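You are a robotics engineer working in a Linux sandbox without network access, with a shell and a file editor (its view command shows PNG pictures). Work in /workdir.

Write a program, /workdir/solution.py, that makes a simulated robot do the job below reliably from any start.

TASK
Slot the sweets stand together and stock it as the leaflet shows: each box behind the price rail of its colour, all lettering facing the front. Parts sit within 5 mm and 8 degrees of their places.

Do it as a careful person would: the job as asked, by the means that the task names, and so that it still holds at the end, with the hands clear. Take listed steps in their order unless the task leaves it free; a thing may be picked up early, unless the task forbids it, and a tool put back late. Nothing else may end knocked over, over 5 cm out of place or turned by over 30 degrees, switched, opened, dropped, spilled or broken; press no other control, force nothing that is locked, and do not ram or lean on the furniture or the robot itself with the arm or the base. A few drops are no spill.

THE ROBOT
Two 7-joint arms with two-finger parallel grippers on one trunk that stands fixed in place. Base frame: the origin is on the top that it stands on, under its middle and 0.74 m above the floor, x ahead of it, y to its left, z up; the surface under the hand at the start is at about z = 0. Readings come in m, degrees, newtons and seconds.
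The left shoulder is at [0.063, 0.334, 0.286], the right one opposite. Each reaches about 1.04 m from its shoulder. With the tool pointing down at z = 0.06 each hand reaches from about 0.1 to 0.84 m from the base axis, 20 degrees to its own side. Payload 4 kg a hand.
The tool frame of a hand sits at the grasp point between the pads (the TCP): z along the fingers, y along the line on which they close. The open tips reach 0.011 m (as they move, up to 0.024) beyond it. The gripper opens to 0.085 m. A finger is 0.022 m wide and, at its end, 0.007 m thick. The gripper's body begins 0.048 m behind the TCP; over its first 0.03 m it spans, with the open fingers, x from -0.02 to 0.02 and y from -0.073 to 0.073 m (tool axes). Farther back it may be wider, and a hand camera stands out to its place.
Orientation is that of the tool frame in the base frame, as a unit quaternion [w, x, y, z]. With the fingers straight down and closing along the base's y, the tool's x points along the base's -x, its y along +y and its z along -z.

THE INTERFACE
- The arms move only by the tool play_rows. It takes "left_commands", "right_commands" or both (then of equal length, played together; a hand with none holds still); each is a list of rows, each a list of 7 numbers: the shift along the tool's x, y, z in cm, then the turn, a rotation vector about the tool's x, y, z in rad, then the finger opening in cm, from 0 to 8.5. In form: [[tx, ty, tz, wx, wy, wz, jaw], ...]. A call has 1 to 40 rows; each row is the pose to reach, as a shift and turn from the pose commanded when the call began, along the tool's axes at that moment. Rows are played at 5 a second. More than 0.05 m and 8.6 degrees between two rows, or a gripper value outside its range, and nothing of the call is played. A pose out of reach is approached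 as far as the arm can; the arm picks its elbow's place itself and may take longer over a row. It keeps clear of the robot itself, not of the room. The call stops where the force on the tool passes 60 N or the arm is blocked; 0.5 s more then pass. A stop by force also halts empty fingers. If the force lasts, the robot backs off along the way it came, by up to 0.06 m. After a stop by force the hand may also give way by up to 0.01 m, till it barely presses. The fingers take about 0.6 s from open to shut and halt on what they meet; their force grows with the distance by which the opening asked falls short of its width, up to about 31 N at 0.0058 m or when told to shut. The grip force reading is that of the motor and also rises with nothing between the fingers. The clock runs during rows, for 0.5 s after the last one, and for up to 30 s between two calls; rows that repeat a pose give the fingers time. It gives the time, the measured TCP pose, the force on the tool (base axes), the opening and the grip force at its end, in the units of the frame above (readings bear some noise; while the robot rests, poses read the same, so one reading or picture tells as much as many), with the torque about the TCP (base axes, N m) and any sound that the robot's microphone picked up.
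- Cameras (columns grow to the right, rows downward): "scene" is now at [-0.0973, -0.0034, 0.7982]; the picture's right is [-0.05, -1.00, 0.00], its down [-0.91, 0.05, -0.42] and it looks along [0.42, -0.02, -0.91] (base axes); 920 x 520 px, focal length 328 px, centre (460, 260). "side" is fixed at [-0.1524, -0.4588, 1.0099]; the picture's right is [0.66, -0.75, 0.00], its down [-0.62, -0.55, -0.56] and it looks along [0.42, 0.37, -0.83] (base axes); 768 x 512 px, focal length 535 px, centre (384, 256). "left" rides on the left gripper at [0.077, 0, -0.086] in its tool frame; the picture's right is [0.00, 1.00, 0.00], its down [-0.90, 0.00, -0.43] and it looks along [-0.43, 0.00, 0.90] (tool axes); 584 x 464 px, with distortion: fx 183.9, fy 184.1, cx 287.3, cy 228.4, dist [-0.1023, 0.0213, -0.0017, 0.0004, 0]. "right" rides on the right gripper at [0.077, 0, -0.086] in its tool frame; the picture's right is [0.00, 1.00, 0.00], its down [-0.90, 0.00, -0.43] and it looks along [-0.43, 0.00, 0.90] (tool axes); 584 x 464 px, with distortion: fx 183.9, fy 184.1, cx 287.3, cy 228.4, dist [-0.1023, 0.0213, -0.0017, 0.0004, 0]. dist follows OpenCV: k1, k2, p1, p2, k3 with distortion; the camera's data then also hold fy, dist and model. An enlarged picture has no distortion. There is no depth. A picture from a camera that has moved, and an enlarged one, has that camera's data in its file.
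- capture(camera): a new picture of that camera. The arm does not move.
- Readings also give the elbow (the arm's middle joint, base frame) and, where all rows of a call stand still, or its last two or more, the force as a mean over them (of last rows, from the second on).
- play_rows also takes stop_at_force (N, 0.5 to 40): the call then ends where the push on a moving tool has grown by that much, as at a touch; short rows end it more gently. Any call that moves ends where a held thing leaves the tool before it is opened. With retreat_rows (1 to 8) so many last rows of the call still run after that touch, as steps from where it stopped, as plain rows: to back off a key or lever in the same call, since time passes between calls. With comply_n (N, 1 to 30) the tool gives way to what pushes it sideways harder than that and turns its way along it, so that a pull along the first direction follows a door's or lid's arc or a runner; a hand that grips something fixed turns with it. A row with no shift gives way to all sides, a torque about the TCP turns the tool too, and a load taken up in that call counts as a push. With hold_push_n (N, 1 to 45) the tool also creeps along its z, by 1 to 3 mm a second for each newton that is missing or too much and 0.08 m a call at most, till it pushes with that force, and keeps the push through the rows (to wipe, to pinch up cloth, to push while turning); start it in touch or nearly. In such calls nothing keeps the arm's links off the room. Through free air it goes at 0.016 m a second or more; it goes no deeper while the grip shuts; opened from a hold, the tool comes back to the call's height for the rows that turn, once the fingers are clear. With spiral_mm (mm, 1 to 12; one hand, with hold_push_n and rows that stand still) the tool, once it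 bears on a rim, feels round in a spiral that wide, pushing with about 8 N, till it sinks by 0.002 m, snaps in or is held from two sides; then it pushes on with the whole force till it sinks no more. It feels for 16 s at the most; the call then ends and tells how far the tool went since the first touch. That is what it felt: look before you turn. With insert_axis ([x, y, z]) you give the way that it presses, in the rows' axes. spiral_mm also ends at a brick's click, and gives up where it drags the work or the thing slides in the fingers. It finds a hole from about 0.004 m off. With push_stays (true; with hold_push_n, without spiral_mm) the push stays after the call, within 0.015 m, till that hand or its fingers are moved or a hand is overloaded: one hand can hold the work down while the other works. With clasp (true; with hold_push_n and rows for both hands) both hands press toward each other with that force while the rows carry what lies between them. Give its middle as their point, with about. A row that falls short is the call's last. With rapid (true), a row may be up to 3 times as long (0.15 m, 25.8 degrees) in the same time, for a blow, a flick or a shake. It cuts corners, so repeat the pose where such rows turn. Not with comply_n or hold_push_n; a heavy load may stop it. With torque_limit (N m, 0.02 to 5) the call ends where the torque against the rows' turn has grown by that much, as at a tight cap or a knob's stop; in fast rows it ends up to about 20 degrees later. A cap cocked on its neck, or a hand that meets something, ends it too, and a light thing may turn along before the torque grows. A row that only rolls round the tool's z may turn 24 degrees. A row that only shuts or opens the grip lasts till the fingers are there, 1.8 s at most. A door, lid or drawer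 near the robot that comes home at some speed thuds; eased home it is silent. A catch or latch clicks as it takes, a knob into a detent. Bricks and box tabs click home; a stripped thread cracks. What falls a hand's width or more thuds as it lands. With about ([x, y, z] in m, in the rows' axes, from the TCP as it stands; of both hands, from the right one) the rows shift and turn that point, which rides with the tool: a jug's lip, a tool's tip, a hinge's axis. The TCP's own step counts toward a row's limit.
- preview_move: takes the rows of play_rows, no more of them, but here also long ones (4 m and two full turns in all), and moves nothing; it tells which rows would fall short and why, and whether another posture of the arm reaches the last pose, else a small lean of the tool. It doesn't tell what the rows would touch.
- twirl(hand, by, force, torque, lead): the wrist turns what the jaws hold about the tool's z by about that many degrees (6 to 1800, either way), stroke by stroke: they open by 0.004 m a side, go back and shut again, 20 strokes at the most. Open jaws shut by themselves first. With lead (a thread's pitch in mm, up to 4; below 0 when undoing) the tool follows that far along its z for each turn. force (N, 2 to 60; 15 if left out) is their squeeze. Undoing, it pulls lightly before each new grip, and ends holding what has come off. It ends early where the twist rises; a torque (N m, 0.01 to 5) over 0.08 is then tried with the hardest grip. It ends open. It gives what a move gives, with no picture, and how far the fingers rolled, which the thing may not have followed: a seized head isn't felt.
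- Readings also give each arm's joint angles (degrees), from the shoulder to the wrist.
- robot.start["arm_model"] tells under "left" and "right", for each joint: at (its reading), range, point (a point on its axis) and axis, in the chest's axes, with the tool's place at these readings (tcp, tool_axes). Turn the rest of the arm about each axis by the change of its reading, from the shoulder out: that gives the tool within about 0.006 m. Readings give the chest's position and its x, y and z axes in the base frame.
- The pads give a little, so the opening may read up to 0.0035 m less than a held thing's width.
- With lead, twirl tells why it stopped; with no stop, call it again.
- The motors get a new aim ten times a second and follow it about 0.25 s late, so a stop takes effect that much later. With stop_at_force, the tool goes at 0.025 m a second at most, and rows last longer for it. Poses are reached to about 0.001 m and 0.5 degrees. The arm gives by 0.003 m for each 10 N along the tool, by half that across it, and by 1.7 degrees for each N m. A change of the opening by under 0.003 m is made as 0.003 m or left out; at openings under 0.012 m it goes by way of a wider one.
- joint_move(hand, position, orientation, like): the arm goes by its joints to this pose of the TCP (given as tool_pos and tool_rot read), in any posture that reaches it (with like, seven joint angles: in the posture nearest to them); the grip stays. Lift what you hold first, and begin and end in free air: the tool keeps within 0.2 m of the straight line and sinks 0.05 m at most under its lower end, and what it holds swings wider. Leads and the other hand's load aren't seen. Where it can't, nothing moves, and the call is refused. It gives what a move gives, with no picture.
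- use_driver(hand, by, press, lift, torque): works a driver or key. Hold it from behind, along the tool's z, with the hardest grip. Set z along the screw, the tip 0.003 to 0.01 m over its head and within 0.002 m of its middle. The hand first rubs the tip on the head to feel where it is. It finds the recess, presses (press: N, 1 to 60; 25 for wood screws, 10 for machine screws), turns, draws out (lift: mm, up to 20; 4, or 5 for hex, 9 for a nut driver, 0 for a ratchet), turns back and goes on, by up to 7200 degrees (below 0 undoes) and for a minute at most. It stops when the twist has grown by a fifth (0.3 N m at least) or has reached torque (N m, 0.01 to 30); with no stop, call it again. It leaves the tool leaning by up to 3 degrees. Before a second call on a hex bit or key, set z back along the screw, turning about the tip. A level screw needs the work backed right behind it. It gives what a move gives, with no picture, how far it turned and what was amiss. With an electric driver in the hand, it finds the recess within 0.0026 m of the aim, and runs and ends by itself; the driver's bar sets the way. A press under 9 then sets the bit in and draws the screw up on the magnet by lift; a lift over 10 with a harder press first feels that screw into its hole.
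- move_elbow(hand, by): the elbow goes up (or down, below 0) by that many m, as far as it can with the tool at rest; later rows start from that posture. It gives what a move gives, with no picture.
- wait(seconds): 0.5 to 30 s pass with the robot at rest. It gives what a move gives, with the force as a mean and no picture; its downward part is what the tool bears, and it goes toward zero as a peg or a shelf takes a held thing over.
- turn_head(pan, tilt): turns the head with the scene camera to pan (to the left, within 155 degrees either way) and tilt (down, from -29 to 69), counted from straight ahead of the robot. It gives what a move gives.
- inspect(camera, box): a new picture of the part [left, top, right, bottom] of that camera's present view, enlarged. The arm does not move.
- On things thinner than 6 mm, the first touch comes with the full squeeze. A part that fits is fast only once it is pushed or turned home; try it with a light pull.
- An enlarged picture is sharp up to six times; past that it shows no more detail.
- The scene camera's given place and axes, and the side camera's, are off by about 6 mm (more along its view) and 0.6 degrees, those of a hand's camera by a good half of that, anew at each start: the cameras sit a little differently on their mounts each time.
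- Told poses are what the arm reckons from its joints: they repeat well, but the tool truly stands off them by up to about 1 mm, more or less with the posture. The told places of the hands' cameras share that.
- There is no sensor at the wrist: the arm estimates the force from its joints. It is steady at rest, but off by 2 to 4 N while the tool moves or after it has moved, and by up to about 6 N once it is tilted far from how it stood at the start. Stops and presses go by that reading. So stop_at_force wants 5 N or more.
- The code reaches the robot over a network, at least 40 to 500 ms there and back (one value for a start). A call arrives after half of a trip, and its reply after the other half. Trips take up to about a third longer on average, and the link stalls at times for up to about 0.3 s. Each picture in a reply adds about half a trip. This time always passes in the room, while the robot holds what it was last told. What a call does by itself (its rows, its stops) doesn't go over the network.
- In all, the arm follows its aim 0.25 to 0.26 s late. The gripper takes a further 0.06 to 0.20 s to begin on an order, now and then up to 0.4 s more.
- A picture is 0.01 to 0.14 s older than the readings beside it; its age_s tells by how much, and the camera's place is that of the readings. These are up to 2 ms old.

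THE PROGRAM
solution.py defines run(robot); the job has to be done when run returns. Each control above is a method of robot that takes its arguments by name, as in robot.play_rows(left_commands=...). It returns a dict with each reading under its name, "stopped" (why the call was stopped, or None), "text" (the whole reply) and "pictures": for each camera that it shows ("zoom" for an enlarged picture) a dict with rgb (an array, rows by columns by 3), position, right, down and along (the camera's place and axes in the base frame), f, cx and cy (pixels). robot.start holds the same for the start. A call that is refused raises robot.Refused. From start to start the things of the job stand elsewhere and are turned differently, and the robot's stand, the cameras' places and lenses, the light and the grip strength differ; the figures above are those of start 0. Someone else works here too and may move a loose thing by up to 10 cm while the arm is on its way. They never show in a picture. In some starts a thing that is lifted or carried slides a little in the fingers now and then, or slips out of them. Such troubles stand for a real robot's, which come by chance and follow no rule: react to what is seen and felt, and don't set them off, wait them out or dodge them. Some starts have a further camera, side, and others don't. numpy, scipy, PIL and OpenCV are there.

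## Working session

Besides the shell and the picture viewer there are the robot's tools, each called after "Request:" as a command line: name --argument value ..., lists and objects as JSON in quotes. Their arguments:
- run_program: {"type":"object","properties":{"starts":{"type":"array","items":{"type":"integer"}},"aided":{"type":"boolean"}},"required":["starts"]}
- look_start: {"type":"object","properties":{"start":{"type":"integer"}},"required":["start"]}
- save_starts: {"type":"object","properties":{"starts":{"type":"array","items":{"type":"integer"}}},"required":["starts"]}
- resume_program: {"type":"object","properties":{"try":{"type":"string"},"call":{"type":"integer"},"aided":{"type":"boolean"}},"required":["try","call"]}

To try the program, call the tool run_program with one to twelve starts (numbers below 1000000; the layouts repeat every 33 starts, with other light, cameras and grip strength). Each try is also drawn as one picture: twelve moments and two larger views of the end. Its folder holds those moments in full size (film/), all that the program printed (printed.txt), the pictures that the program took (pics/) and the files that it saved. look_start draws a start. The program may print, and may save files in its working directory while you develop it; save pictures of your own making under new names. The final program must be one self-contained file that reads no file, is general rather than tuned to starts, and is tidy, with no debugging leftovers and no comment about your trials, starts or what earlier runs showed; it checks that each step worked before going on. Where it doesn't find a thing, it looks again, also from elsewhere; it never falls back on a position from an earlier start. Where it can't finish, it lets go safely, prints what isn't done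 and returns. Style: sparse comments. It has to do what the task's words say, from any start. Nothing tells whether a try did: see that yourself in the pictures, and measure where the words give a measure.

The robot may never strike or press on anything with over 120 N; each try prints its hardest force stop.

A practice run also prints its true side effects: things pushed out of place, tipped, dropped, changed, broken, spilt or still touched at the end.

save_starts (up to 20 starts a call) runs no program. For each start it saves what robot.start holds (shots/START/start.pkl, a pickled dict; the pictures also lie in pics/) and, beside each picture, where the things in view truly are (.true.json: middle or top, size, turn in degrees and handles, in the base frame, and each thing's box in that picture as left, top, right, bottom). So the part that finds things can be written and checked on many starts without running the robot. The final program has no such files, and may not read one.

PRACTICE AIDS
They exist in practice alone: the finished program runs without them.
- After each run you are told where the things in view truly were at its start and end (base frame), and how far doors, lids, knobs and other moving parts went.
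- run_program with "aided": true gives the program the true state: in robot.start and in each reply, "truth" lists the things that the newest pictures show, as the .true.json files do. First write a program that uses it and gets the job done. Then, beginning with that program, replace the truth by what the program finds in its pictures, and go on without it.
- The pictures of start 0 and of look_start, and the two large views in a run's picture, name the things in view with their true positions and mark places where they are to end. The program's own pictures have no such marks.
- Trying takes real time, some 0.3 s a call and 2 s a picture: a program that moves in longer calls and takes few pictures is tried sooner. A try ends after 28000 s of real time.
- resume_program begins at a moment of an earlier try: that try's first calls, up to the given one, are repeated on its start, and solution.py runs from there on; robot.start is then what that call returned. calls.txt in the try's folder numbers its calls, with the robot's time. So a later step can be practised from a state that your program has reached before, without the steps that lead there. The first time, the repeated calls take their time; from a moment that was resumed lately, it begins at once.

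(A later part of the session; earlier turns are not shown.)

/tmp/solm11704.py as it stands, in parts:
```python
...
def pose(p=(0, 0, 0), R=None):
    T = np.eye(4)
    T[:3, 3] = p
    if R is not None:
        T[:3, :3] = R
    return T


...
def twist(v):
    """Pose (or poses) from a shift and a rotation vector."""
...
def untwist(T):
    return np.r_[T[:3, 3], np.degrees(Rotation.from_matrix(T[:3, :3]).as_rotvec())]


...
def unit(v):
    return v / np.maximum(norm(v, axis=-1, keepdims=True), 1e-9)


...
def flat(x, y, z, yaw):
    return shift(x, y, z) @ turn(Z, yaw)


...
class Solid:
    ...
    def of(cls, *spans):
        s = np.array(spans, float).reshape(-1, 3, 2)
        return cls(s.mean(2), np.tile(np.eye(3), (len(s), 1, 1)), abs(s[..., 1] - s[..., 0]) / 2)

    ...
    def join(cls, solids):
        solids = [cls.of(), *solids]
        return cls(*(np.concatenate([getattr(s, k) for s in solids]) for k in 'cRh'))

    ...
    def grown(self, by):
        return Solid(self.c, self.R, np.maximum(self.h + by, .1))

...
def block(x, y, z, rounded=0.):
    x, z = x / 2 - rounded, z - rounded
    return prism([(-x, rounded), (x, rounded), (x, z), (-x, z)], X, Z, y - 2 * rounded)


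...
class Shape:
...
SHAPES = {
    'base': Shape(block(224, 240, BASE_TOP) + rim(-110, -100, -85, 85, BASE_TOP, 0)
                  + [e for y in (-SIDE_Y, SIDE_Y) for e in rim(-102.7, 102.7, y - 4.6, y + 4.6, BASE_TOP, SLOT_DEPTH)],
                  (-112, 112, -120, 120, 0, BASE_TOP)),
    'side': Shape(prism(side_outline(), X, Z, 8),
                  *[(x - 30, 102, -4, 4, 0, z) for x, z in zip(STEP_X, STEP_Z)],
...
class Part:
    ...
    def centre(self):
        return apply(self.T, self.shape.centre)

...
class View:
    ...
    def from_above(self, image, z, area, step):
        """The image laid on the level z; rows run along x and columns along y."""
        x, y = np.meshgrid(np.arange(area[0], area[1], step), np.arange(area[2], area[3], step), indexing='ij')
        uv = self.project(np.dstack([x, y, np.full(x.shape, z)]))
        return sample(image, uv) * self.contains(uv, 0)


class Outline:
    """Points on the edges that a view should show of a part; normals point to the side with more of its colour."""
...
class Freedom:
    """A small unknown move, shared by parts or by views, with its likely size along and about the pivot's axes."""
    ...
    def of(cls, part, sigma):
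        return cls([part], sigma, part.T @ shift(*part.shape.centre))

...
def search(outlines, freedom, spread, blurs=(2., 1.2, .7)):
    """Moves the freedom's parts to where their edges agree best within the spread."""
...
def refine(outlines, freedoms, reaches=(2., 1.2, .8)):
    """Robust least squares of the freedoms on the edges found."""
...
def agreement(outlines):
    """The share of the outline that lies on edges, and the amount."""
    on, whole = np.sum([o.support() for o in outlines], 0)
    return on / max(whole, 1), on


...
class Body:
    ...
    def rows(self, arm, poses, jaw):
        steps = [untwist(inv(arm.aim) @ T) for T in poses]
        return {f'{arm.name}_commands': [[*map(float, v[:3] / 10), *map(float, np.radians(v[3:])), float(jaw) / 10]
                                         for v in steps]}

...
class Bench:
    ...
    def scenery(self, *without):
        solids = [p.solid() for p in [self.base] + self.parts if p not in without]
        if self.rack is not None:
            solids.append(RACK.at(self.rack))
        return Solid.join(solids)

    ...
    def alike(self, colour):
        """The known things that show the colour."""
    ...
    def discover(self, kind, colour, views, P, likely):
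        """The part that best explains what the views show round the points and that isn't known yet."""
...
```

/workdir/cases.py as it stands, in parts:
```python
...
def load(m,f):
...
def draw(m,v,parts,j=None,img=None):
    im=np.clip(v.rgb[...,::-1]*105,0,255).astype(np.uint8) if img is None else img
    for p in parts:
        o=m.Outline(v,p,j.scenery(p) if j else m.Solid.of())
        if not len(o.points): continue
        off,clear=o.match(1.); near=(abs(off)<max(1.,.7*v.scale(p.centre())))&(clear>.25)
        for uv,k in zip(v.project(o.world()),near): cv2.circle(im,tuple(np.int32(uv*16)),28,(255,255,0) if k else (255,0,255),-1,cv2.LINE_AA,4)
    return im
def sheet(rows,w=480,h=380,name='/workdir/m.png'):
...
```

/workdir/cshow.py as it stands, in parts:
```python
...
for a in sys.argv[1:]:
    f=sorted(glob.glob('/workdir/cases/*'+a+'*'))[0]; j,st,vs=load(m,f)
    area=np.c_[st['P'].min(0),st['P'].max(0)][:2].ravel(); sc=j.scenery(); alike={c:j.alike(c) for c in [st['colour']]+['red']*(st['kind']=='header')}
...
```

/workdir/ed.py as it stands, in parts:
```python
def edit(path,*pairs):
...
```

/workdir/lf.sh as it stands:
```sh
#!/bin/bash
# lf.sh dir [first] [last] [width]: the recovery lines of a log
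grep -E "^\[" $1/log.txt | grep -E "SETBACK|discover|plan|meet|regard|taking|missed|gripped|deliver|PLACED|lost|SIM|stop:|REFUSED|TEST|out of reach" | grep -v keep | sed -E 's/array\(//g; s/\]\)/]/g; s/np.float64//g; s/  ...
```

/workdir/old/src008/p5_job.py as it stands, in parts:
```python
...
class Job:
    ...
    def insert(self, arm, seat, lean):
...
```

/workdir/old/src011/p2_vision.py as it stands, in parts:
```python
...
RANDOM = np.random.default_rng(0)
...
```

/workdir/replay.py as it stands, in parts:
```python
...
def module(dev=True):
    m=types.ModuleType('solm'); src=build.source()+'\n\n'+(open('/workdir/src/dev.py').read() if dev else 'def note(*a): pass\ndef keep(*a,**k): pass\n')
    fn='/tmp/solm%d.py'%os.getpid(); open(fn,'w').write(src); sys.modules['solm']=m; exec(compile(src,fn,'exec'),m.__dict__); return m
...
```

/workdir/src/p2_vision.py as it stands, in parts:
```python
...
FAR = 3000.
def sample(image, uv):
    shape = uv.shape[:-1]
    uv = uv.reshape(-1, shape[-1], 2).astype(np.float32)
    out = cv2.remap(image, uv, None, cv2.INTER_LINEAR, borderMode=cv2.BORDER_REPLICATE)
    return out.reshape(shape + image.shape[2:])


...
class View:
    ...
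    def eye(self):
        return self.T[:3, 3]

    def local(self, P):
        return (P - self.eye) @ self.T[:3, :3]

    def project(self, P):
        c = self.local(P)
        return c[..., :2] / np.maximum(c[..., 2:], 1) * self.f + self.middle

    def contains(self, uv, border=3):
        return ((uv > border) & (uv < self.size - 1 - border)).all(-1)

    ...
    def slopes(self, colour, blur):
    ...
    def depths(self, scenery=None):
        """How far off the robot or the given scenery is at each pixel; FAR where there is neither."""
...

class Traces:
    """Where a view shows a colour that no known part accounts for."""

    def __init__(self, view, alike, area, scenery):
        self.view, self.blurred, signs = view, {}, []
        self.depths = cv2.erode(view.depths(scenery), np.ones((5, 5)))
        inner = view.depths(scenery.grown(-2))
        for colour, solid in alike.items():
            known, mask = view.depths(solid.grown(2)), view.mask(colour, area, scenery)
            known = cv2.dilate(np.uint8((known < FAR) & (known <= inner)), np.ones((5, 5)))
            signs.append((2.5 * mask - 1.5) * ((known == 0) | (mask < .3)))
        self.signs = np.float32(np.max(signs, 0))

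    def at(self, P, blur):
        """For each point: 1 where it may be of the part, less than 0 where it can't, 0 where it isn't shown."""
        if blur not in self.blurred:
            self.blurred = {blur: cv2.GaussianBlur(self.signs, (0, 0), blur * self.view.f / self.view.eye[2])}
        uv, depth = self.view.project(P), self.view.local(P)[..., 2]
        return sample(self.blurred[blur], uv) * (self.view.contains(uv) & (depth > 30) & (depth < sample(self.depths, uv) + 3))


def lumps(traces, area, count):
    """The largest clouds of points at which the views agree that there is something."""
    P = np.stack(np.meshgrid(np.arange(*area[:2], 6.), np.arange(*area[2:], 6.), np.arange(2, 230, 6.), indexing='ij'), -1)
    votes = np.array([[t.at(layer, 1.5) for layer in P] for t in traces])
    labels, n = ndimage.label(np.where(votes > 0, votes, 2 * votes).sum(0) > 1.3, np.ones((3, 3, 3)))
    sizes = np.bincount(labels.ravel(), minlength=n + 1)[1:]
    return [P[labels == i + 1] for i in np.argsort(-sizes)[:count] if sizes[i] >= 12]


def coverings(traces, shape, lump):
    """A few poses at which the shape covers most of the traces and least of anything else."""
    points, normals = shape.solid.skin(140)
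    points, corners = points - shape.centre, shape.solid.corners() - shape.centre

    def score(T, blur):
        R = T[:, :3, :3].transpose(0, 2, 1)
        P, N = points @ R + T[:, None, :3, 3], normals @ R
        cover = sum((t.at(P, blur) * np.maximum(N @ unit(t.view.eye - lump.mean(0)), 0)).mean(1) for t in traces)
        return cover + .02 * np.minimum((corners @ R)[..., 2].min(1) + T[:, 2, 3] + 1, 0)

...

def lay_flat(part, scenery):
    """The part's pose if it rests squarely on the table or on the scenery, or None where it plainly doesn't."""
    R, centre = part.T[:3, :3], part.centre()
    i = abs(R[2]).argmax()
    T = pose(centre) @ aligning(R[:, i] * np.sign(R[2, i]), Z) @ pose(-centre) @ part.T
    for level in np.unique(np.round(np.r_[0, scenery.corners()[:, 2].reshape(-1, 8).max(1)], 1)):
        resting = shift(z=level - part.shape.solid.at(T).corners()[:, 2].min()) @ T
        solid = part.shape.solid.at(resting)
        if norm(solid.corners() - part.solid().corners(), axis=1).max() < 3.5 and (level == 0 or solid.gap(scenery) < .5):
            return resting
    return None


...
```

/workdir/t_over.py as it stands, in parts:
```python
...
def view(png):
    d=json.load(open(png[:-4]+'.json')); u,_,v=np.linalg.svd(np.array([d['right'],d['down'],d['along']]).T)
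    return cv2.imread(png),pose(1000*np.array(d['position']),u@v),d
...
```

View /workdir/m.png

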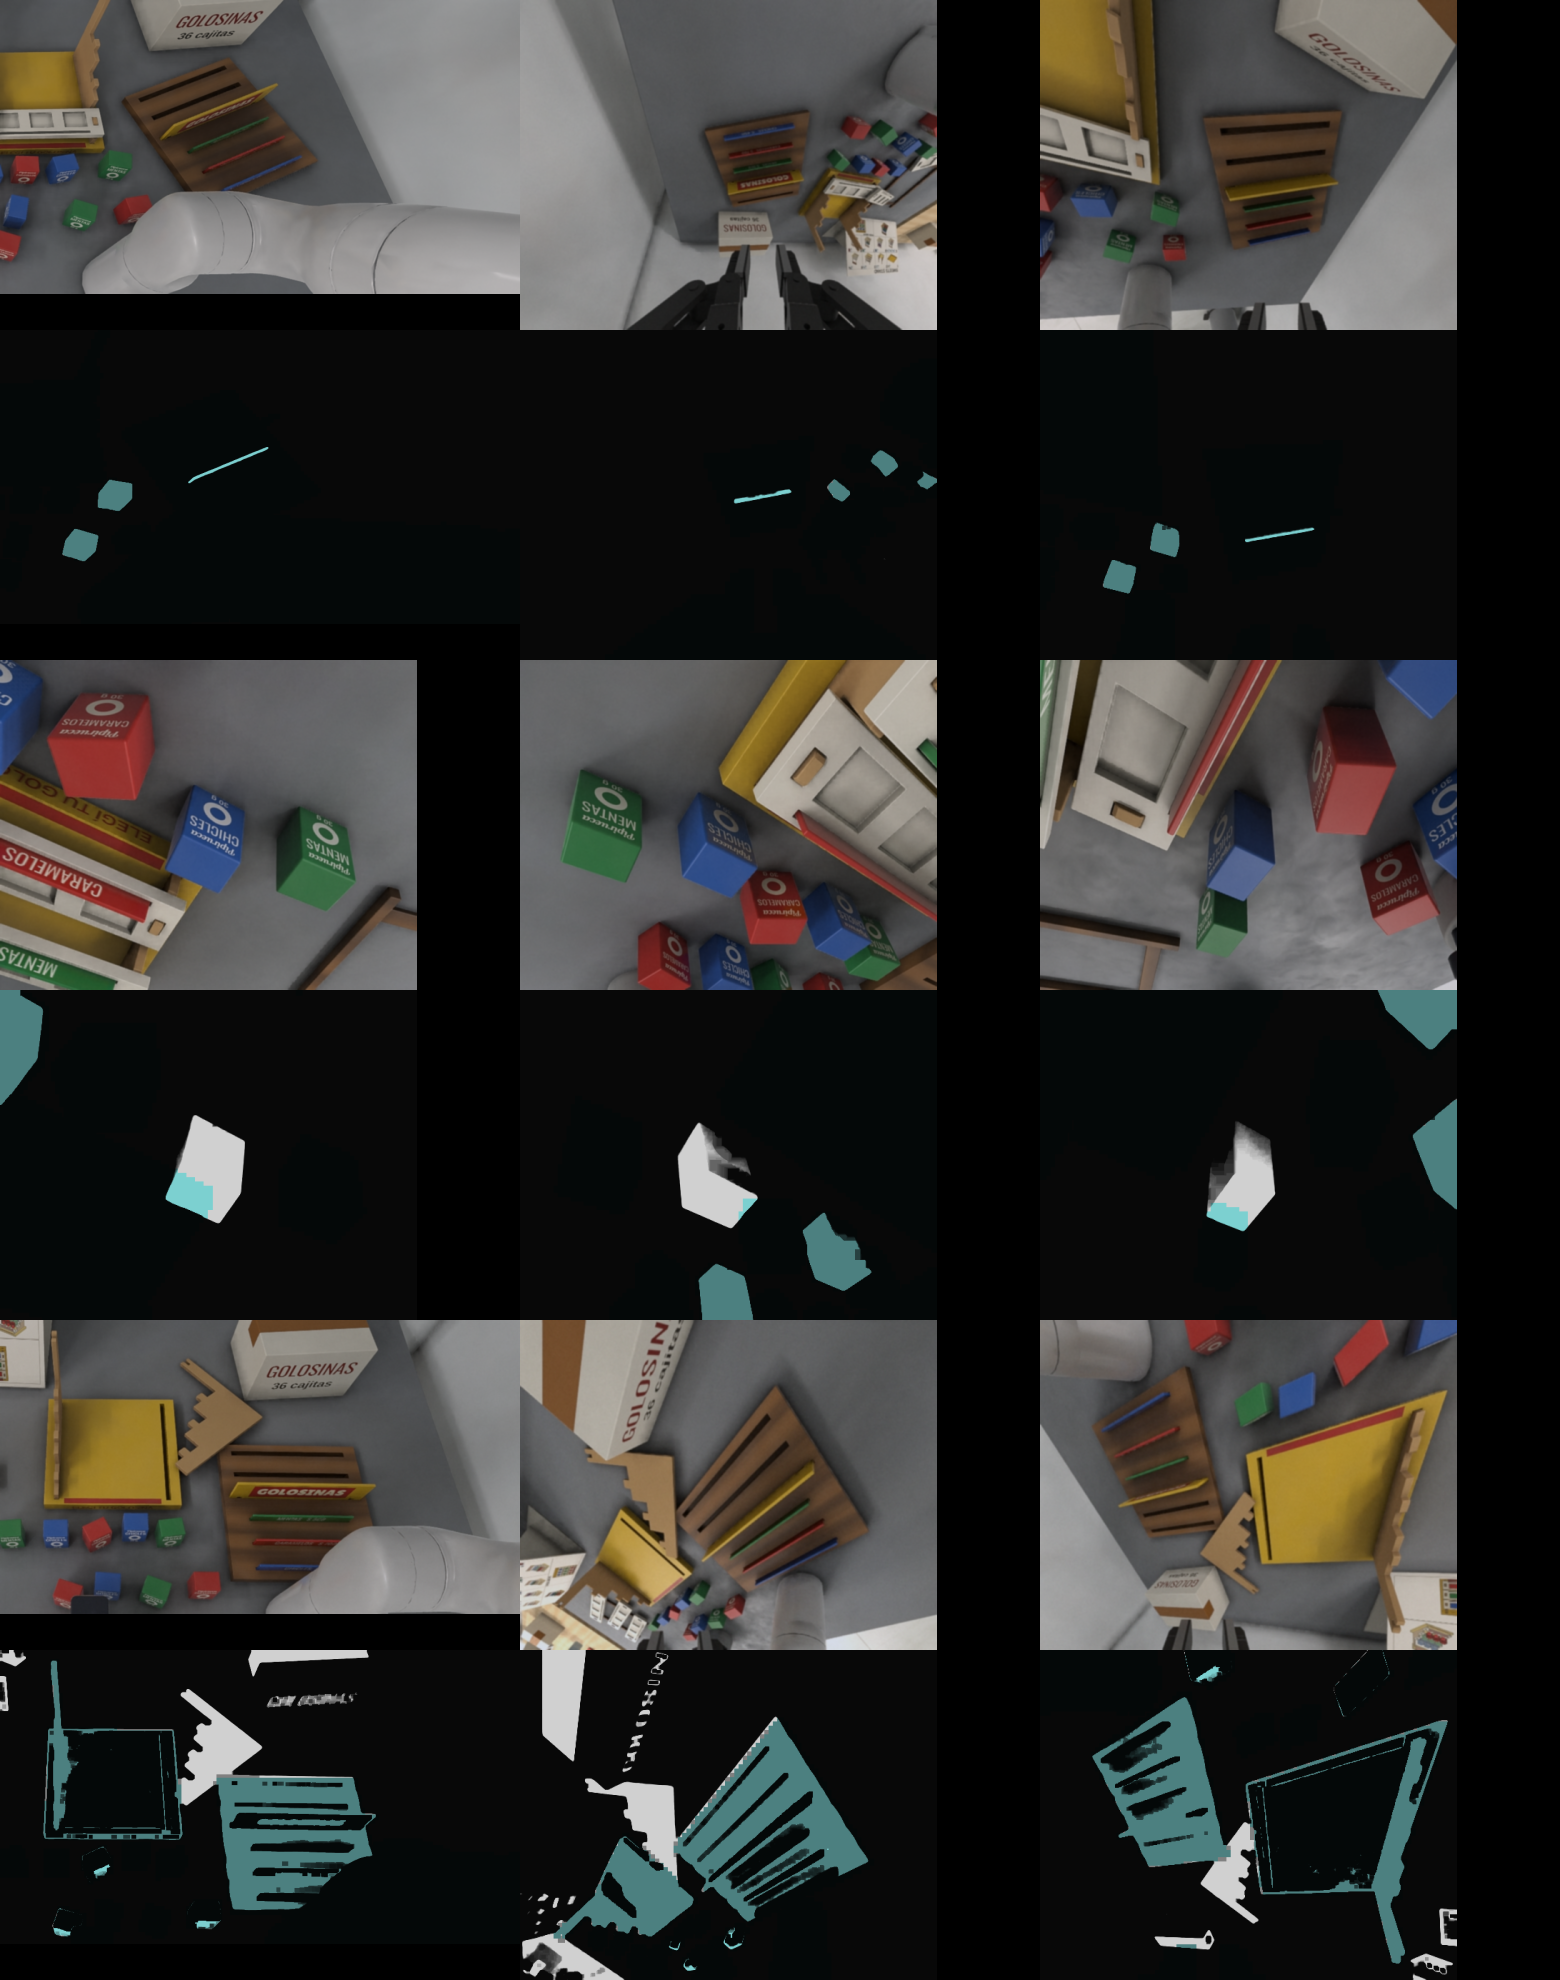

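```bash
cd /workdir && cat ed.py && cat > /tmp/e1.py <<'EOF'
from ed import edit
edit('src/p2_vision.py',
('class Traces:', 'def lay_flat('), '''class Traces:
    """Where a view shows a colour that no known part accounts for."""

    def __init__(self, view, alike, area, scenery):
        self.view, self.colour, self.blurred, signs = view, next(iter(alike)), {}, []
        self.mm = view.f / view.eye[2]
        self.depths = cv2.erode(view.depths(scenery), np.ones((5, 5)))
        inner = view.depths(scenery.grown(-2))
        for colour, solid in alike.items():
            known, mask = view.depths(solid.grown(2)), view.mask(colour, area, scenery)
            known = cv2.dilate(np.uint8((known < FAR) & (known <= inner)), np.ones((5, 5)))
            sign = np.minimum((3 if colour in ('white', 'tan') else 8) * mask - 1.5, 1)
            signs.append(np.where(known, np.minimum(sign, 0), sign))
        self.signs = cv2.morphologyEx(np.float32(np.max(signs, 0)), cv2.MORPH_CLOSE, self.square(8))

    def square(self, size):
        return np.ones((int(size * self.mm) | 1,) * 2)

    def open(self, P):
        """Where the points fall in the picture, and whether nothing known hides them."""
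        uv, depth = self.view.project(P), self.view.local(P)[..., 2]
        return uv, self.view.contains(uv) & (depth > 30) & (depth < sample(self.depths, uv) + 3)

    def at(self, P, blur):
        """For each point: 1 where it may be of the part, less than 0 where it can't, 0 where it isn't shown."""
        if blur not in self.blurred:
            self.blurred = {blur: cv2.GaussianBlur(self.signs, (0, 0), blur * self.mm) if blur else
                            cv2.dilate(self.signs, self.square(5))}
        uv, shown = self.open(P)
        return sample(self.blurred[blur], uv) * shown

    def contour(self, P, normals, blur):
        """How well the picture bears out those of the edge points that lie on the silhouette."""
        uv, shown = self.open(P)
        facing = (normals * (self.view.eye - P)[..., None, :]).sum(-1)
        inward = -unit((abs(facing[..., ::-1, None]) * normals).sum(-2) @ self.view.T[:3, :2])
        rise = (sample(self.view.slopes(self.colour, blur * self.mm), uv) * inward).sum(-1)
        return (np.tanh(2.5 * rise) - .25) * shown * (facing.prod(-1) < 0)


def lumps(traces, area, count):
    """The largest clouds of points at which the views agree that there is something."""
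    P = np.stack(np.meshgrid(np.arange(*area[:2], 6.), np.arange(*area[2:], 6.), np.arange(2, 230, 6.), indexing='ij'), -1)
    votes = np.array([[t.at(layer, 0) for layer in P] for t in traces])
    labels, n = ndimage.label(np.where(votes > 0, votes, 2 * votes).sum(0) > 1.3, np.ones((3, 3, 3)))
    sizes = np.bincount(labels.ravel(), np.exp(-P[..., 2] / 70).ravel(), n + 1)[1:]
    return [P[labels == i + 1] for i in np.argsort(-sizes)[:count] if sizes[i] > 10]


def coverings(traces, shape, lump):
    """A few poses at which the shape covers the traces and has its silhouette on edges."""
    skin, faces = shape.solid.skin(140)
    some = RANDOM.permutation(len(shape.points))[:130]
    corners, jumps = shape.solid.corners(), Rotation.create_group('O')
    jumps = jumps[abs(abs(jumps.as_matrix()) @ shape.size - shape.size).max(1) < 30].as_rotvec(degrees=True)

    def score(T, blur):
        R = T[:, :3, :3].transpose(0, 2, 1)
        P, E, C = ((points - shape.centre) @ R + T[:, None, :3, 3] for points in (skin, shape.points[some], corners))
        total = .02 * np.minimum(C[..., 2].min(1) + 1, 0)
        for t in traces:
            total += (t.at(P, blur) * np.maximum(faces @ R @ unit(t.view.eye - lump.mean(0)), 0)).mean(1)
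            if blur < 5:
                total += t.contour(E, shape.normals[some] @ R[:, None], blur).mean(1)
        return total

    n = 4000
    square = Rotation.create_group('O')[RANDOM.integers(24, size=n)]
    spin = Rotation.from_rotvec(RANDOM.normal(size=(n, 3)) * RANDOM.choice((0, .5), (n, 1)) * (1, 1, 0)) \\
        * Rotation.from_rotvec(np.outer(RANDOM.uniform(0, np.pi, n), Z))
    T = twist(np.c_[lump[RANDOM.integers(len(lump), size=(n, 3))].mean(1), np.degrees((spin * square).as_rotvec())])
    for blur, kept, rounds in ((6., 80, 4), (3., 40, 5), (1.5, 16, 8), (.7, 8, 6)):
        T = T[np.argsort(-score(T, blur))[:kept]]
        for _ in range(rounds):
            steps = RANDOM.normal(size=(kept, 32, 6)) * blur * shape.per_mm * RANDOM.choice((0, .6, 2), (kept, 32, 6))
            steps[:, :12] = 0
            steps[:, 1:4, 3:] = jumps[RANDOM.integers(len(jumps), size=(kept, 3))]
            steps[:, 4:12, :3] = np.eye(3)[shape.size.argmax()] * RANDOM.normal(size=(kept, 8, 1)) * shape.size.max() / 7
            trials = T[:, None] @ twist(steps.reshape(-1, 6)).reshape(kept, -1, 4, 4)
            T = trials[np.arange(kept), score(trials.reshape(-1, 4, 4), blur).reshape(kept, -1).argmax(1)]
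    return T[np.argsort(-score(T, .7))[:3]] @ pose(-shape.centre)


def lay_flat(''')
EOF
PYTHONPATH=/workdir python3 /tmp/e1.py; grep -n "def lay_flat" -A3 src/p2_vision.py; ls cases | wc -l; cat /tmp/a73.txt
```

```text
def edit(path,*pairs):
    s=open(path).read()
    for a,b in zip(pairs[::2],pairs[1::2]):
        if isinstance(a,tuple):
            assert s.count(a[0])==1,(a[0],s.count(a[0])); i=s.index(a[0]); j=s.index(a[1],i+1) if a[1] else len(s); s=s[:i]+b+s[j:]
        else:
            assert s.count(a)==1,(a,s.count(a)); s=s.replace(a,b)
    open(path,'w').write(s)
486:def lay_flat(def lay_flat(part, scenery):
487-    """The part's pose if it rests squarely on the table or on the scenery, or None where it plainly doesn't."""
488-    R, centre = part.T[:3, :3], part.centre()
489-    i = abs(R[2]).argmax()
67
Not done: top shelf, header, blue rail, green rail, red rail, left blue box, middle blue box, right blue box, left green box, middle green box, right green box, left red box, middle red box, right red box. Last trouble: there is no place to put the white shelf down.
sim 576 s, real 95 s, cpu 102
```

```bash
cd /workdir && sed -i 's/^def lay_flat(def lay_flat(/def lay_flat(/' src/p2_vision.py && cat > ctest.py <<'EOF'
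"""python3 ctest.py repeats patterns..."""
from cases import *
os.chdir('/tmp'); m=replay.module(False); np.set_printoptions(suppress=True,precision=2,linewidth=200)
found=[]
po=m.pick_out
def spy(*a,**k):
    r=po(*a,**k); found.append(r); return r
m.pick_out=spy
for a in sys.argv[2:]:
    f=sorted(glob.glob('/workdir/cases/*'+a+'*'))[-1]; j,st,vs=load(m,f); out=[]; t=time.time()
    for i in range(int(sys.argv[1])):
        found.clear(); r=j.discover(st['kind'],st['colour'],vs,st['P'],st['likely'])
        good=[x for x in found if x[0] is r]; other=max([x[1] for x in found if r is None or m.norm(x[0].centre()-r.centre())>25],default=0)
        out.append(('%s %s %.2f'%(str(np.round(r.centre()).astype(int)).replace('  ',' '),str(np.round(r.T[2,:3],1)).replace('  ',' '),good[0][1]) if r else 'none')+' (%.2f)'%other)
    print(a,st['kind'],'%.0fs'%((time.time()-t)/int(sys.argv[1])),' | '.join(out),flush=True)
EOF
(python3 ctest.py 3 66_068 66_083 66_089 66_191 66_197 66_263 66_269 66_408 66_414 66_463 66_469 66_481 66_630 66_638 77_048 77_058 > /tmp/c1.txt 2>&1 &  python3 ctest.py 3 69_069 69_075 69_145 69_151 69_157 69_164 69_186 69_216 69_242 73_046 73_052 73_070 73_204 73_210 73_216 73_225 73_231 > /tmp/c2.txt 2>&1; wait); cat /tmp/c1.txt /tmp/c2.txt
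```

```text
66_068 side 10s [ 453 -185  16] [-0.1 -1. -0.1] 0.77 (0.37) | [ 453 -185  16] [-0.1 -1. -0.1] 0.77 (0.31) | [ 453 -185  16] [-0.1 -1. -0.1] 0.76 (0.53)
66_083 side 4s none (0.35) | [ 452 -186  16] [-0.1 -1. -0.1] 0.67 (0.00) | [ 452 -186  16] [-0.1 -1. -0.1] 0.68 (0.00)
66_089 side 7s [ 453 -185  16] [-0.1 -1. -0.1] 0.81 (0.00) | [ 453 -185  15] [-0.1 -1. -0.1] 0.81 (0.00) | none (0.21)
66_191 shelf 9s [354 325 19] [-0. -0. -1.] 0.80 (0.27) | [354 325 19] [-0. -0. -1.] 0.80 (0.20) | [354 325 19] [-0. -0. -1.] 0.80 (0.22)
66_197 shelf 9s [355 323 18] [ 0. -0. -1.] 0.87 (0.55) | [355 324 18] [ 0. -0. -1.] 0.86 (0.50) | [355 324 18] [ 0. -0. -1.] 0.85 (0.41)
66_263 header 4s [ 314 -281  19] [ 1. -0. -0.] 0.73 (0.00) | [ 314 -281  19] [ 1. -0. -0.] 0.73 (0.00) | [ 314 -281  19] [ 1. -0. -0.] 0.74 (0.00)
66_269 header 4s [ 315 -281  19] [ 1. -0. -0.] 0.78 (0.00) | [ 315 -281  19] [ 1. -0. -0.] 0.78 (0.00) | [ 315 -281  19] [ 1. -0. -0.] 0.77 (0.00)
66_408 rail 3s [ 225 -303  34] [ 0. -0. 1.] 0.84 (0.00) | [ 225 -303  34] [0. 0. 1.] 0.88 (0.00) | [ 225 -303  34] [0. 0. 1.] 0.83 (0.00)
66_414 rail 3s [ 226 -304  29] [0. 0. 1.] 0.85 (0.00) | [ 226 -304  29] [0. 0. 1.] 0.84 (0.00) | [ 226 -304  29] [0. 0. 1.] 0.85 (0.00)
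66_463 box 5s [221 64 28] [-0. -0. 1.] 0.77 (0.00) | [221 64 28] [-0. -0. 1.] 0.75 (0.00) | [221 64 28] [-0. -0. 1.] 0.74 (0.00)
66_469 box 3s [222 62 28] [0. 0. 1.] 0.90 (0.00) | [222 62 28] [0. 0. 1.] 0.89 (0.00) | [222 62 28] [0. 0. 1.] 0.90 (0.00)
66_481 box 3s [221 62 28] [ 0. -0. 1.] 0.89 (0.00) | [221 62 28] [ 0. -0. 1.] 0.89 (0.00) | [221 62 28] [ 0. -0. 1.] 0.89 (0.00)
66_630 box 3s [ 224 -124  28] [-0. -0. 1.] 0.81 (0.00) | [ 222 -124  27] [-0.1 0.  1. ] 0.80 (0.00) | [ 224 -124  28] [ 0. -0. 1.] 0.80 (0.00)
66_638 box 3s [ 223 -125  28] [-0. -0. 1.] 0.86 (0.00) | [ 223 -125  28] [-0. -0. 1.] 0.85 (0.00) | [ 223 -125  28] [-0. -0. 1.] 0.86 (0.00)
77_048 side 10s [ 547 -361  4] [ 0. -1. 0.] 0.57 (0.53) | [ 547 -361  4] [ 0. -1. 0.] 0.57 (0.28) | [ 547 -361  4] [ 0. -1. 0.] 0.57 (0.54)
77_058 side 7s [ 545 -361  4] [-0. -1. 0.] 0.81 (0.00) | [ 545 -361  4] [-0. -1. 0.] 0.81 (1.00) | [ 545 -361  4] [-0. -1. 0.] 0.81 (0.62)
69_069 side 10s none (0.28) | [ 483 -447  89] [ 0. -0.5 0.9] 0.78 (0.28) | [ 483 -447  89] [ 0. -0.5 0.9] 0.78 (0.25)
69_075 side 7s [ 483 -447  89] [-0. -0.5 0.9] 0.80 (0.16) | [ 483 -447  89] [-0. -0.5 0.9] 0.80 (0.15) | [ 483 -447  89] [-0. -0.5 0.9] 0.81 (0.30)
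69_145 shelf 9s [368 -54 38] [ 0.1 -0.3 1. ] 0.95 (0.55) | [368 -54 38] [ 0.1 -0.3 1. ] 0.95 (0.31) | [368 -54 38] [ 0.1 -0.3 1. ] 0.95 (0.26)
69_151 shelf 10s [366 -53 41] [ 0.3 0.2 -0.9] 0.53 (0.53) | [368 -54 37] [ 0.1 -0.3 1. ] 0.98 (0.49) | [368 -54 37] [ 0.1 -0.3 1. ] 0.98 (0.34)
69_157 shelf 9s [368 -53 37] [ 0.1 -0.3 1. ] 0.96 (0.45) | [368 -53 37] [ 0.1 -0.3 1. ] 0.96 (0.43) | [368 -53 37] [ 0.1 -0.3 1. ] 0.96 (0.36)
69_164 shelf 7s [368 -54 37] [ 0.1 -0.3 1. ] 0.95 (0.81) | [368 -54 37] [ 0.1 -0.3 1. ] 0.95 (0.63) | [368 -54 37] [ 0.1 -0.3 1. ] 0.95 (0.84)
69_186 shelf 4s [368 -54 38] [ 0.1 -0.3 1. ] 0.99 (0.00) | [368 -54 38] [ 0.1 -0.3 1. ] 0.99 (0.00) | [368 -54 38] [ 0.1 -0.3 1. ] 0.99 (0.00)
69_216 shelf 4s [368 -54 37] [ 0.1 -0.3 1. ] 0.98 (0.00) | [368 -54 37] [ 0.1 -0.3 1. ] 0.98 (0.00) | [368 -54 37] [ 0.1 -0.3 1. ] 0.98 (0.00)
69_242 rail 3s [ 326 -594  22] [0. 0. 1.] 0.89 (0.00) | [ 326 -594  22] [0. 0. 1.] 0.89 (0.00) | [ 326 -594  22] [0. 0. 1.] 0.90 (0.00)
73_046 side 7s [ 536 -219 108] [-0. -0.5 0.9] 0.81 (0.29) | [ 536 -219 109] [-0. -0.5 0.9] 0.81 (0.00) | [ 536 -219 108] [-0. -0.5 0.9] 0.80 (0.25)
73_052 side 6s [ 537 -220 106] [ 0. -0.5 0.9] 0.83 (0.53) | [ 537 -220 106] [ 0. -0.5 0.9] 0.84 (0.47) | [ 537 -220 106] [ 0. -0.5 0.9] 0.83 (0.52)
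73_070 side 6s [ 537 -220 106] [ 0. -0.5 0.9] 0.79 (0.29) | [ 537 -220 106] [ 0. -0.5 0.9] 0.79 (0.14) | [ 537 -220 106] [ 0. -0.5 0.9] 0.80 (0.07)
73_204 shelf 9s [401 245  6] [-0. -0. 1.] 0.88 (0.32) | [401 245  6] [-0. -0. 1.] 0.88 (0.32) | [401 245  6] [-0. -0. 1.] 0.88 (0.32)
73_210 shelf 8s [400 245  6] [ 0. -0. 1.] 0.74 (0.52) | [400 245  6] [-0. -0. 1.] 0.75 (0.49) | [400 245  6] [ 0. -0. 1.] 0.74 (0.54)
73_216 shelf 8s none (0.39) | none (0.46) | none (0.47)
73_225 shelf 8s [401 245  6] [-0. -0. 1.] 0.80 (0.31) | [401 245  6] [-0. -0. 1.] 0.80 (0.30) | [401 245  6] [-0. -0. 1.] 0.79 (0.54)
73_231 shelf 9s [401 244  6] [ 0. -0. 1.] 0.98 (0.58) | [401 244  6] [ 0. -0. 1.] 0.98 (0.51) | [401 244  6] [ 0. -0. 1.] 0.98 (0.47)
```

```bash
cd /workdir && cat > /tmp/cv.py <<'EOF'
import sys; sys.path.insert(0,'/workdir')
from cases import *
os.chdir('/tmp'); m=replay.module(False); rows=[]
for a in ['66_068','77_048','73_046','69_069']:
    f=sorted(glob.glob('/workdir/cases/*'+a+'*'))[0]; j,st,vs=load(m,f)
    x,y=j.base.T[:2,3]; print(a,x,y,j.rack[:2,3]); row=[]
    for z in (0,130):
        area=(x-50,x+400,y-620,y-100)
        im=np.hstack([np.clip(np.dstack([v.from_above(v.rgb[...,c].copy(),z,area,1.5) for c in (2,1,0)])*105,0,255).astype(np.uint8)[::-1,::-1] for v in vs[:1]])
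        row.append(im)
    row+=[draw(m,v,[]) for v in vs[1:]]
    rows.append(row)
sheet(rows,380,300)
EOF
python3 /tmp/cv.py
```

```text
66_068 366.82229210813205 -38.9111334327923 [ 273.55668745 -360.78070538]
77_048 416.8030105854508 59.81696629559847 [ 326.30438545 -299.76387264]
73_046 416.86445626465763 60.129099904762576 [ 412.01294696 -247.13919702]
69_069 416.6084213305246 -240.10417171957627 [ 367.77843692 -577.11883135]
```

View /workdir/m.png

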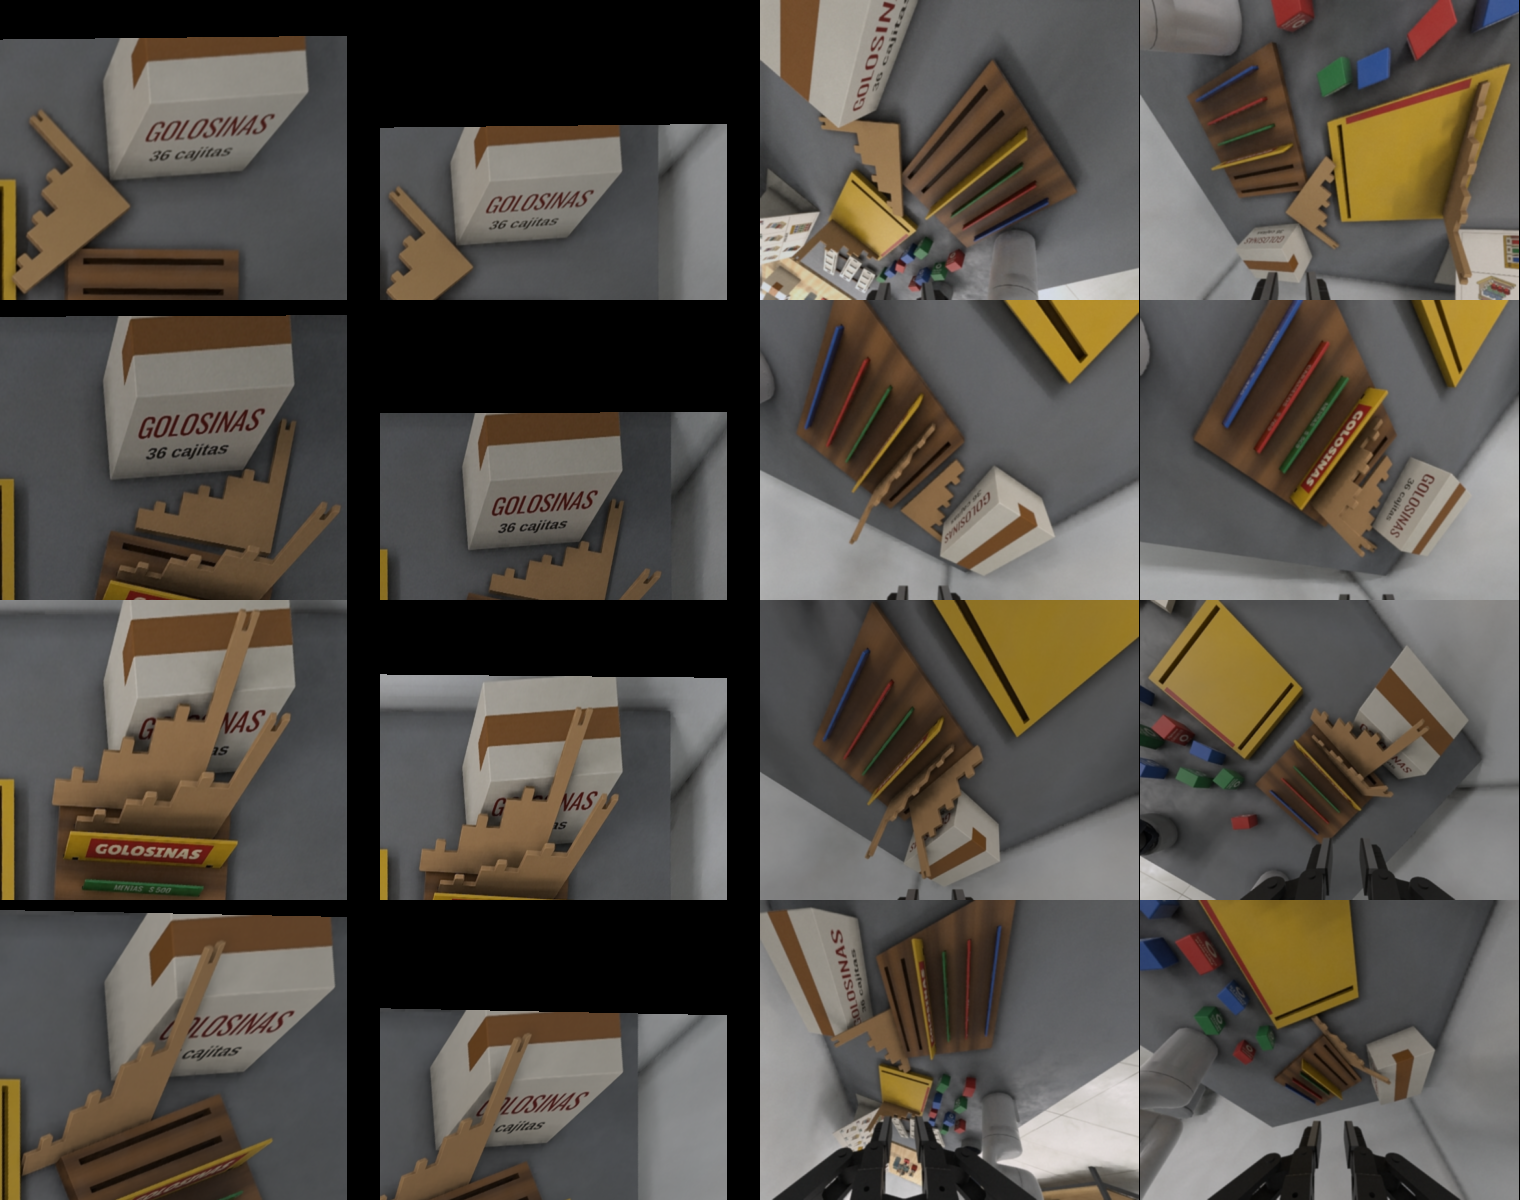

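```bash
cd /workdir && ./lf.sh runs/012_start77 1 14 170; cat > /tmp/cf.py <<'EOF'
import sys; sys.path.insert(0,'/workdir')
from cases import *
os.chdir('/tmp'); m=replay.module(False); rows=[]; np.set_printoptions(suppress=True,precision=2,linewidth=200)
C=[]
for a in ['66_068','77_048','73_046','69_069']:
    f=sorted(glob.glob('/workdir/cases/*'+a+'*'))[0]; C.append(load(m,f))
def trial(size,show=False):
    m.SHAPES['carton']=m.Shape(m.block(*size),(-size[0]/2,size[0]/2,-size[1]/2,size[1]/2,0,size[2]),creased=False); tot=0
    for j,st,vs in C:
        p=m.Part('carton','white',j.base.T@m.flat(137+size[0]/2,-362,0,3)); fr=m.Freedom.of(p,(15,15,0,0,0,5))
        O=lambda:[m.Outline(v,p,j.scenery()) for v in vs]
        m.search(O(),fr,fr.sigma,(3,2,1)); m.refine(O(),[fr]); r=m.agreement(O()); tot+=r[0]
        if show: print(m.untwist(np.linalg.inv(j.base.T)@p.T),r); rows.append([draw(m,v,[p],j) for v in vs])
    return tot/4
for s in [(150,200,130),(140,200,130),(160,200,130),(150,200,120),(150,200,140),(140,200,120),(140,200,140)]: print(s,trial(s),flush=True)
EOF
python3 /tmp/cf.py
```

```text
[26] plan left side right cost 5.6 at [412 -320 7 -0 0 -103] G [23 0 99] [0.26 0 -0.97] [-1 0 -0.3] 8 24 0 25 
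[33] gripped 8.2 [0.1 0.2 1.3] [0.3 0.09 -0.02 0.15 -0.14 -0.11]
[35] TEST drop tan side 0.26 [410 -320 266]
[37] SETBACK the tan side slipped out of the right hand
[39] lost tan side [430 -331 271]
[48] discover side tan [([541, -360, 8], (0.58), 333), ([668, -279, 98], (0.32), 106), ([399, -324, 57], (0.1), 44)]
[58] discover side tan [([545, -361, 4], (0.81), 504), ([477, -330, 101], (0.32), 104), ([486, -351, 99], (0.05), 19)]
[61] plan left side right cost 5.2 at [367 -310 6 0 0 -103] G [28 0 101] [0.26 0 -0.97] [-1 0 -0.3] 8 24 0 25 
[68] gripped 8.2 [-1.5 -1.9 0.8] [0.14 -0.05 0.09 -0.04 0.22 0.07]
[73] deliver [0.8 0.2 8 0 ]
[89] PLACED left side [-0.44 0.37 -0.78 -0.01 0.1 0.08] 0.71
[89] SETBACK there is no way to bring the right side to its place
[94] SETBACK there is no way to bring the right side to its place
[96] SETBACK there is no way to bring the right side to its place
(150, 200, 130) 0.5843519147097276
(140, 200, 130) 0.4423063610458606
(160, 200, 130) 0.4689344493376495
(150, 200, 120) 0.45641380019049926
(150, 200, 140) 0.4856735366427921
(140, 200, 120) 0.37299608765704134
(140, 200, 140) 0.4166552892060629
```

```bash
cd /workdir && sed -i '$d' /tmp/cf.py && cat >> /tmp/cf.py <<'EOF'
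for s in [(150,200,126),(150,200,134),(150,196,130),(150,204,130),(146,200,130),(154,200,130)]: print(s,trial(s),flush=True)
trial((150,200,130),True); sheet(rows,520,380)
EOF
python3 /tmp/cf.py
```

```text
(150, 200, 126) 0.6279251164730849
(150, 200, 134) 0.4564332001614697
(150, 196, 130) 0.5784473469584762
(150, 204, 130) 0.48349897239755457
(146, 200, 130) 0.6067311689400633
(154, 200, 130) 0.5426166655936004
[ 208.61 -360.42   -0.      0.     -0.      3.87] (np.float64(0.6641813998984307), np.float64(128.85119158029556))
[ 210.1  -360.73   -0.     -0.     -0.      3.68] (np.float64(0.4343065693430657), np.float64(119.0))
[ 206.63 -360.14   -0.     -0.     -0.      4.06] (np.float64(0.6228736076090071), np.float64(173.78173652291298))
[ 208.24 -360.2    -0.      0.     -0.      4.11] (np.float64(0.6237239939572643), np.float64(167.7817543745041))
```

View /workdir/m.png

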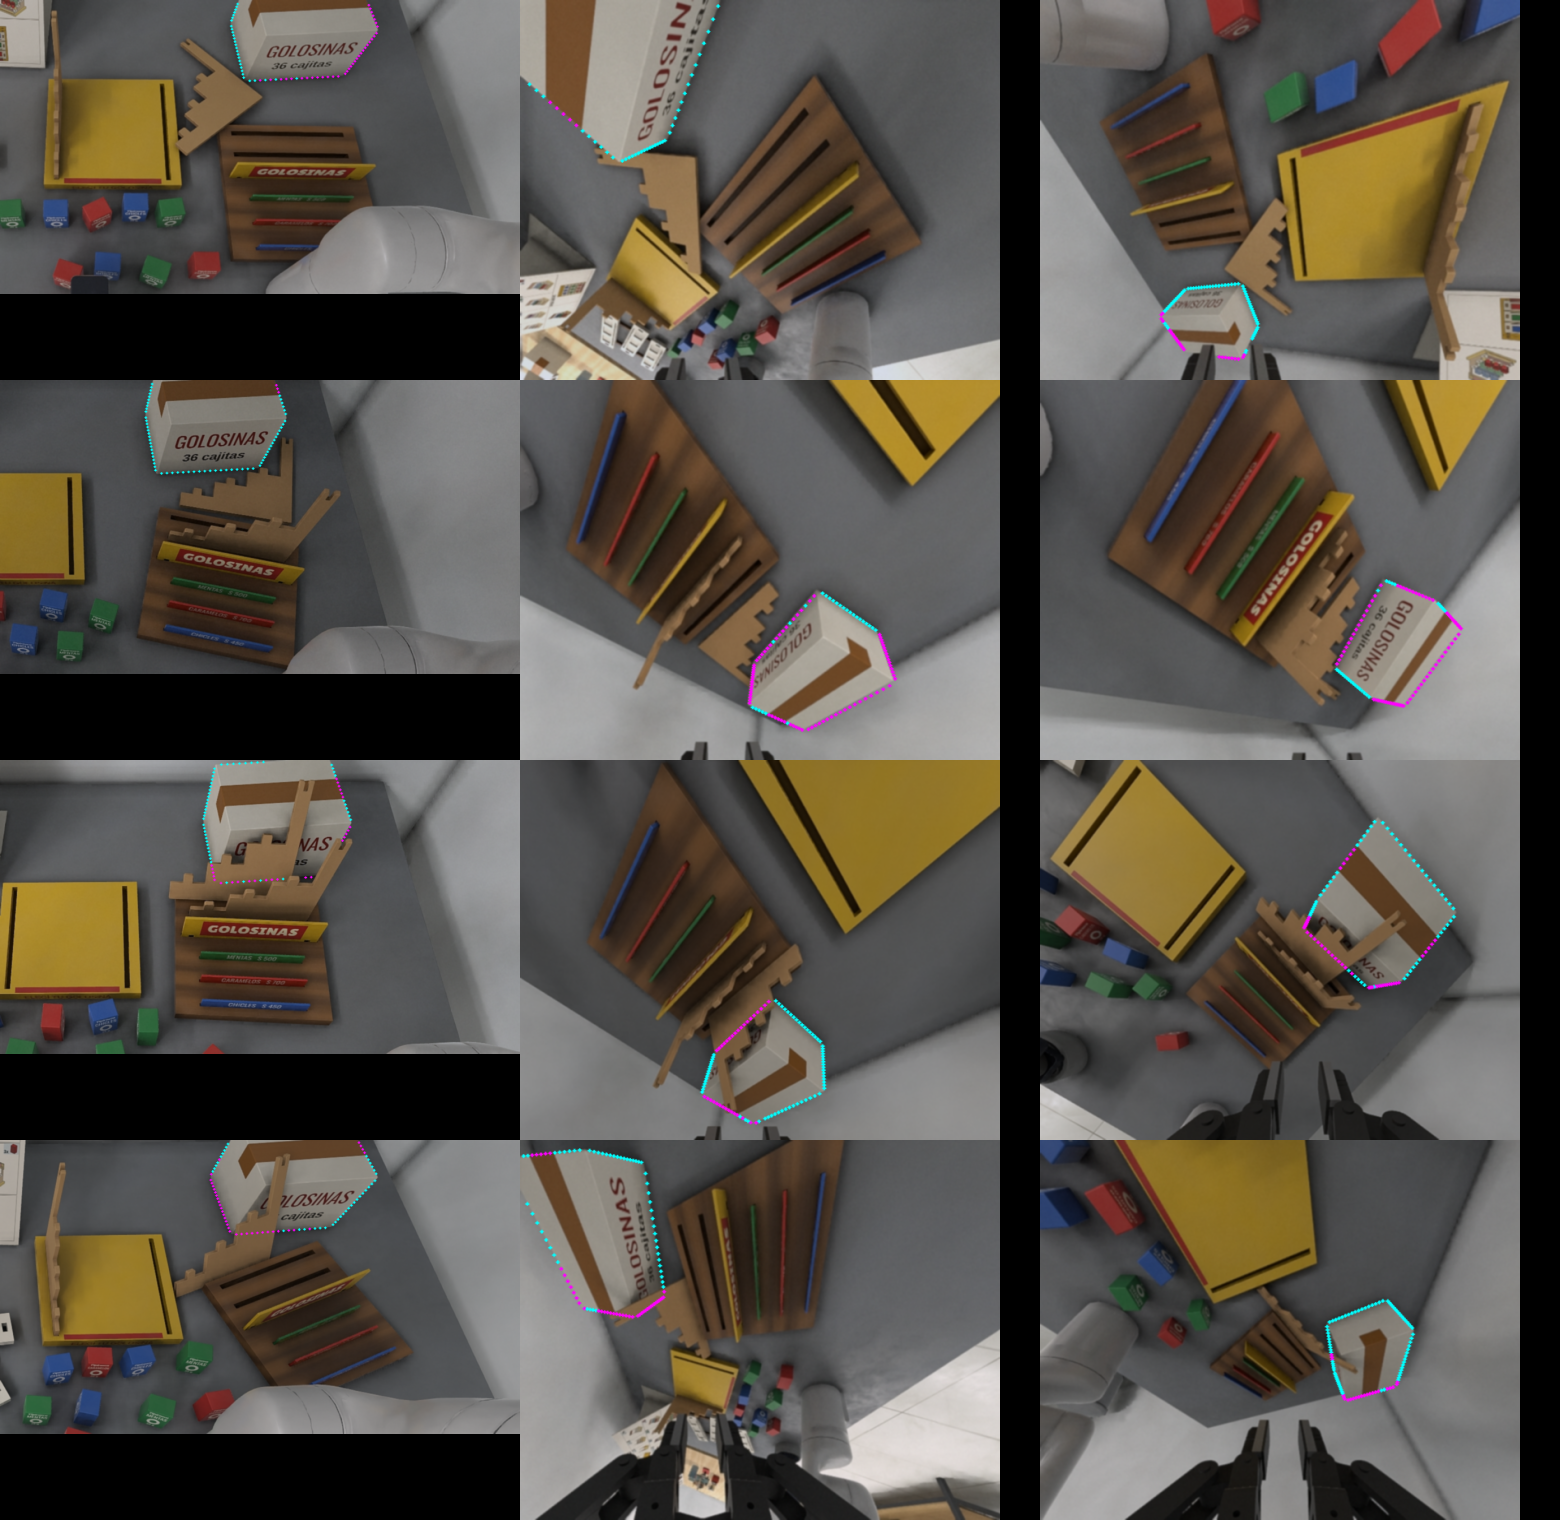

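```bash
cd /workdir && cat > /tmp/cv.py <<'EOF'
import sys; sys.path.insert(0,'/workdir')
from cases import *
os.chdir('/tmp'); m=replay.module(False); rows=[]
for a in ['66_191','73_204','69_145']:
    f=sorted(glob.glob('/workdir/cases/*'+a+'*'))[0]; j,st,vs=load(m,f)
    x,y=j.base.T[:2,3]; print(a,x,y,[v.size for v in vs]); row=[]
    area=(x-50,x+400,y+50,y+750); v=vs[0]
    row.append(np.clip(np.dstack([v.from_above(v.rgb[...,c].copy(),0,area,1.35) for c in (2,1,0)])*105,0,255).astype(np.uint8)[::-1,::-1].copy())
    row+=[draw(m,v,[]) for v in vs[1:]]
    rows.append(row)
sheet(rows,519,400)
EOF
python3 /tmp/cv.py
```

```text
66_191 366.7709330700347 -39.53418470318527 [array([920, 520]), array([584, 462]), array([584, 462])]
73_204 417.9496263368022 59.38147594543495 [array([920, 520]), array([584, 462]), array([584, 462])]
69_145 416.0950216656429 -239.7283667153763 [array([920, 520]), array([584, 462]), array([584, 462])]
```

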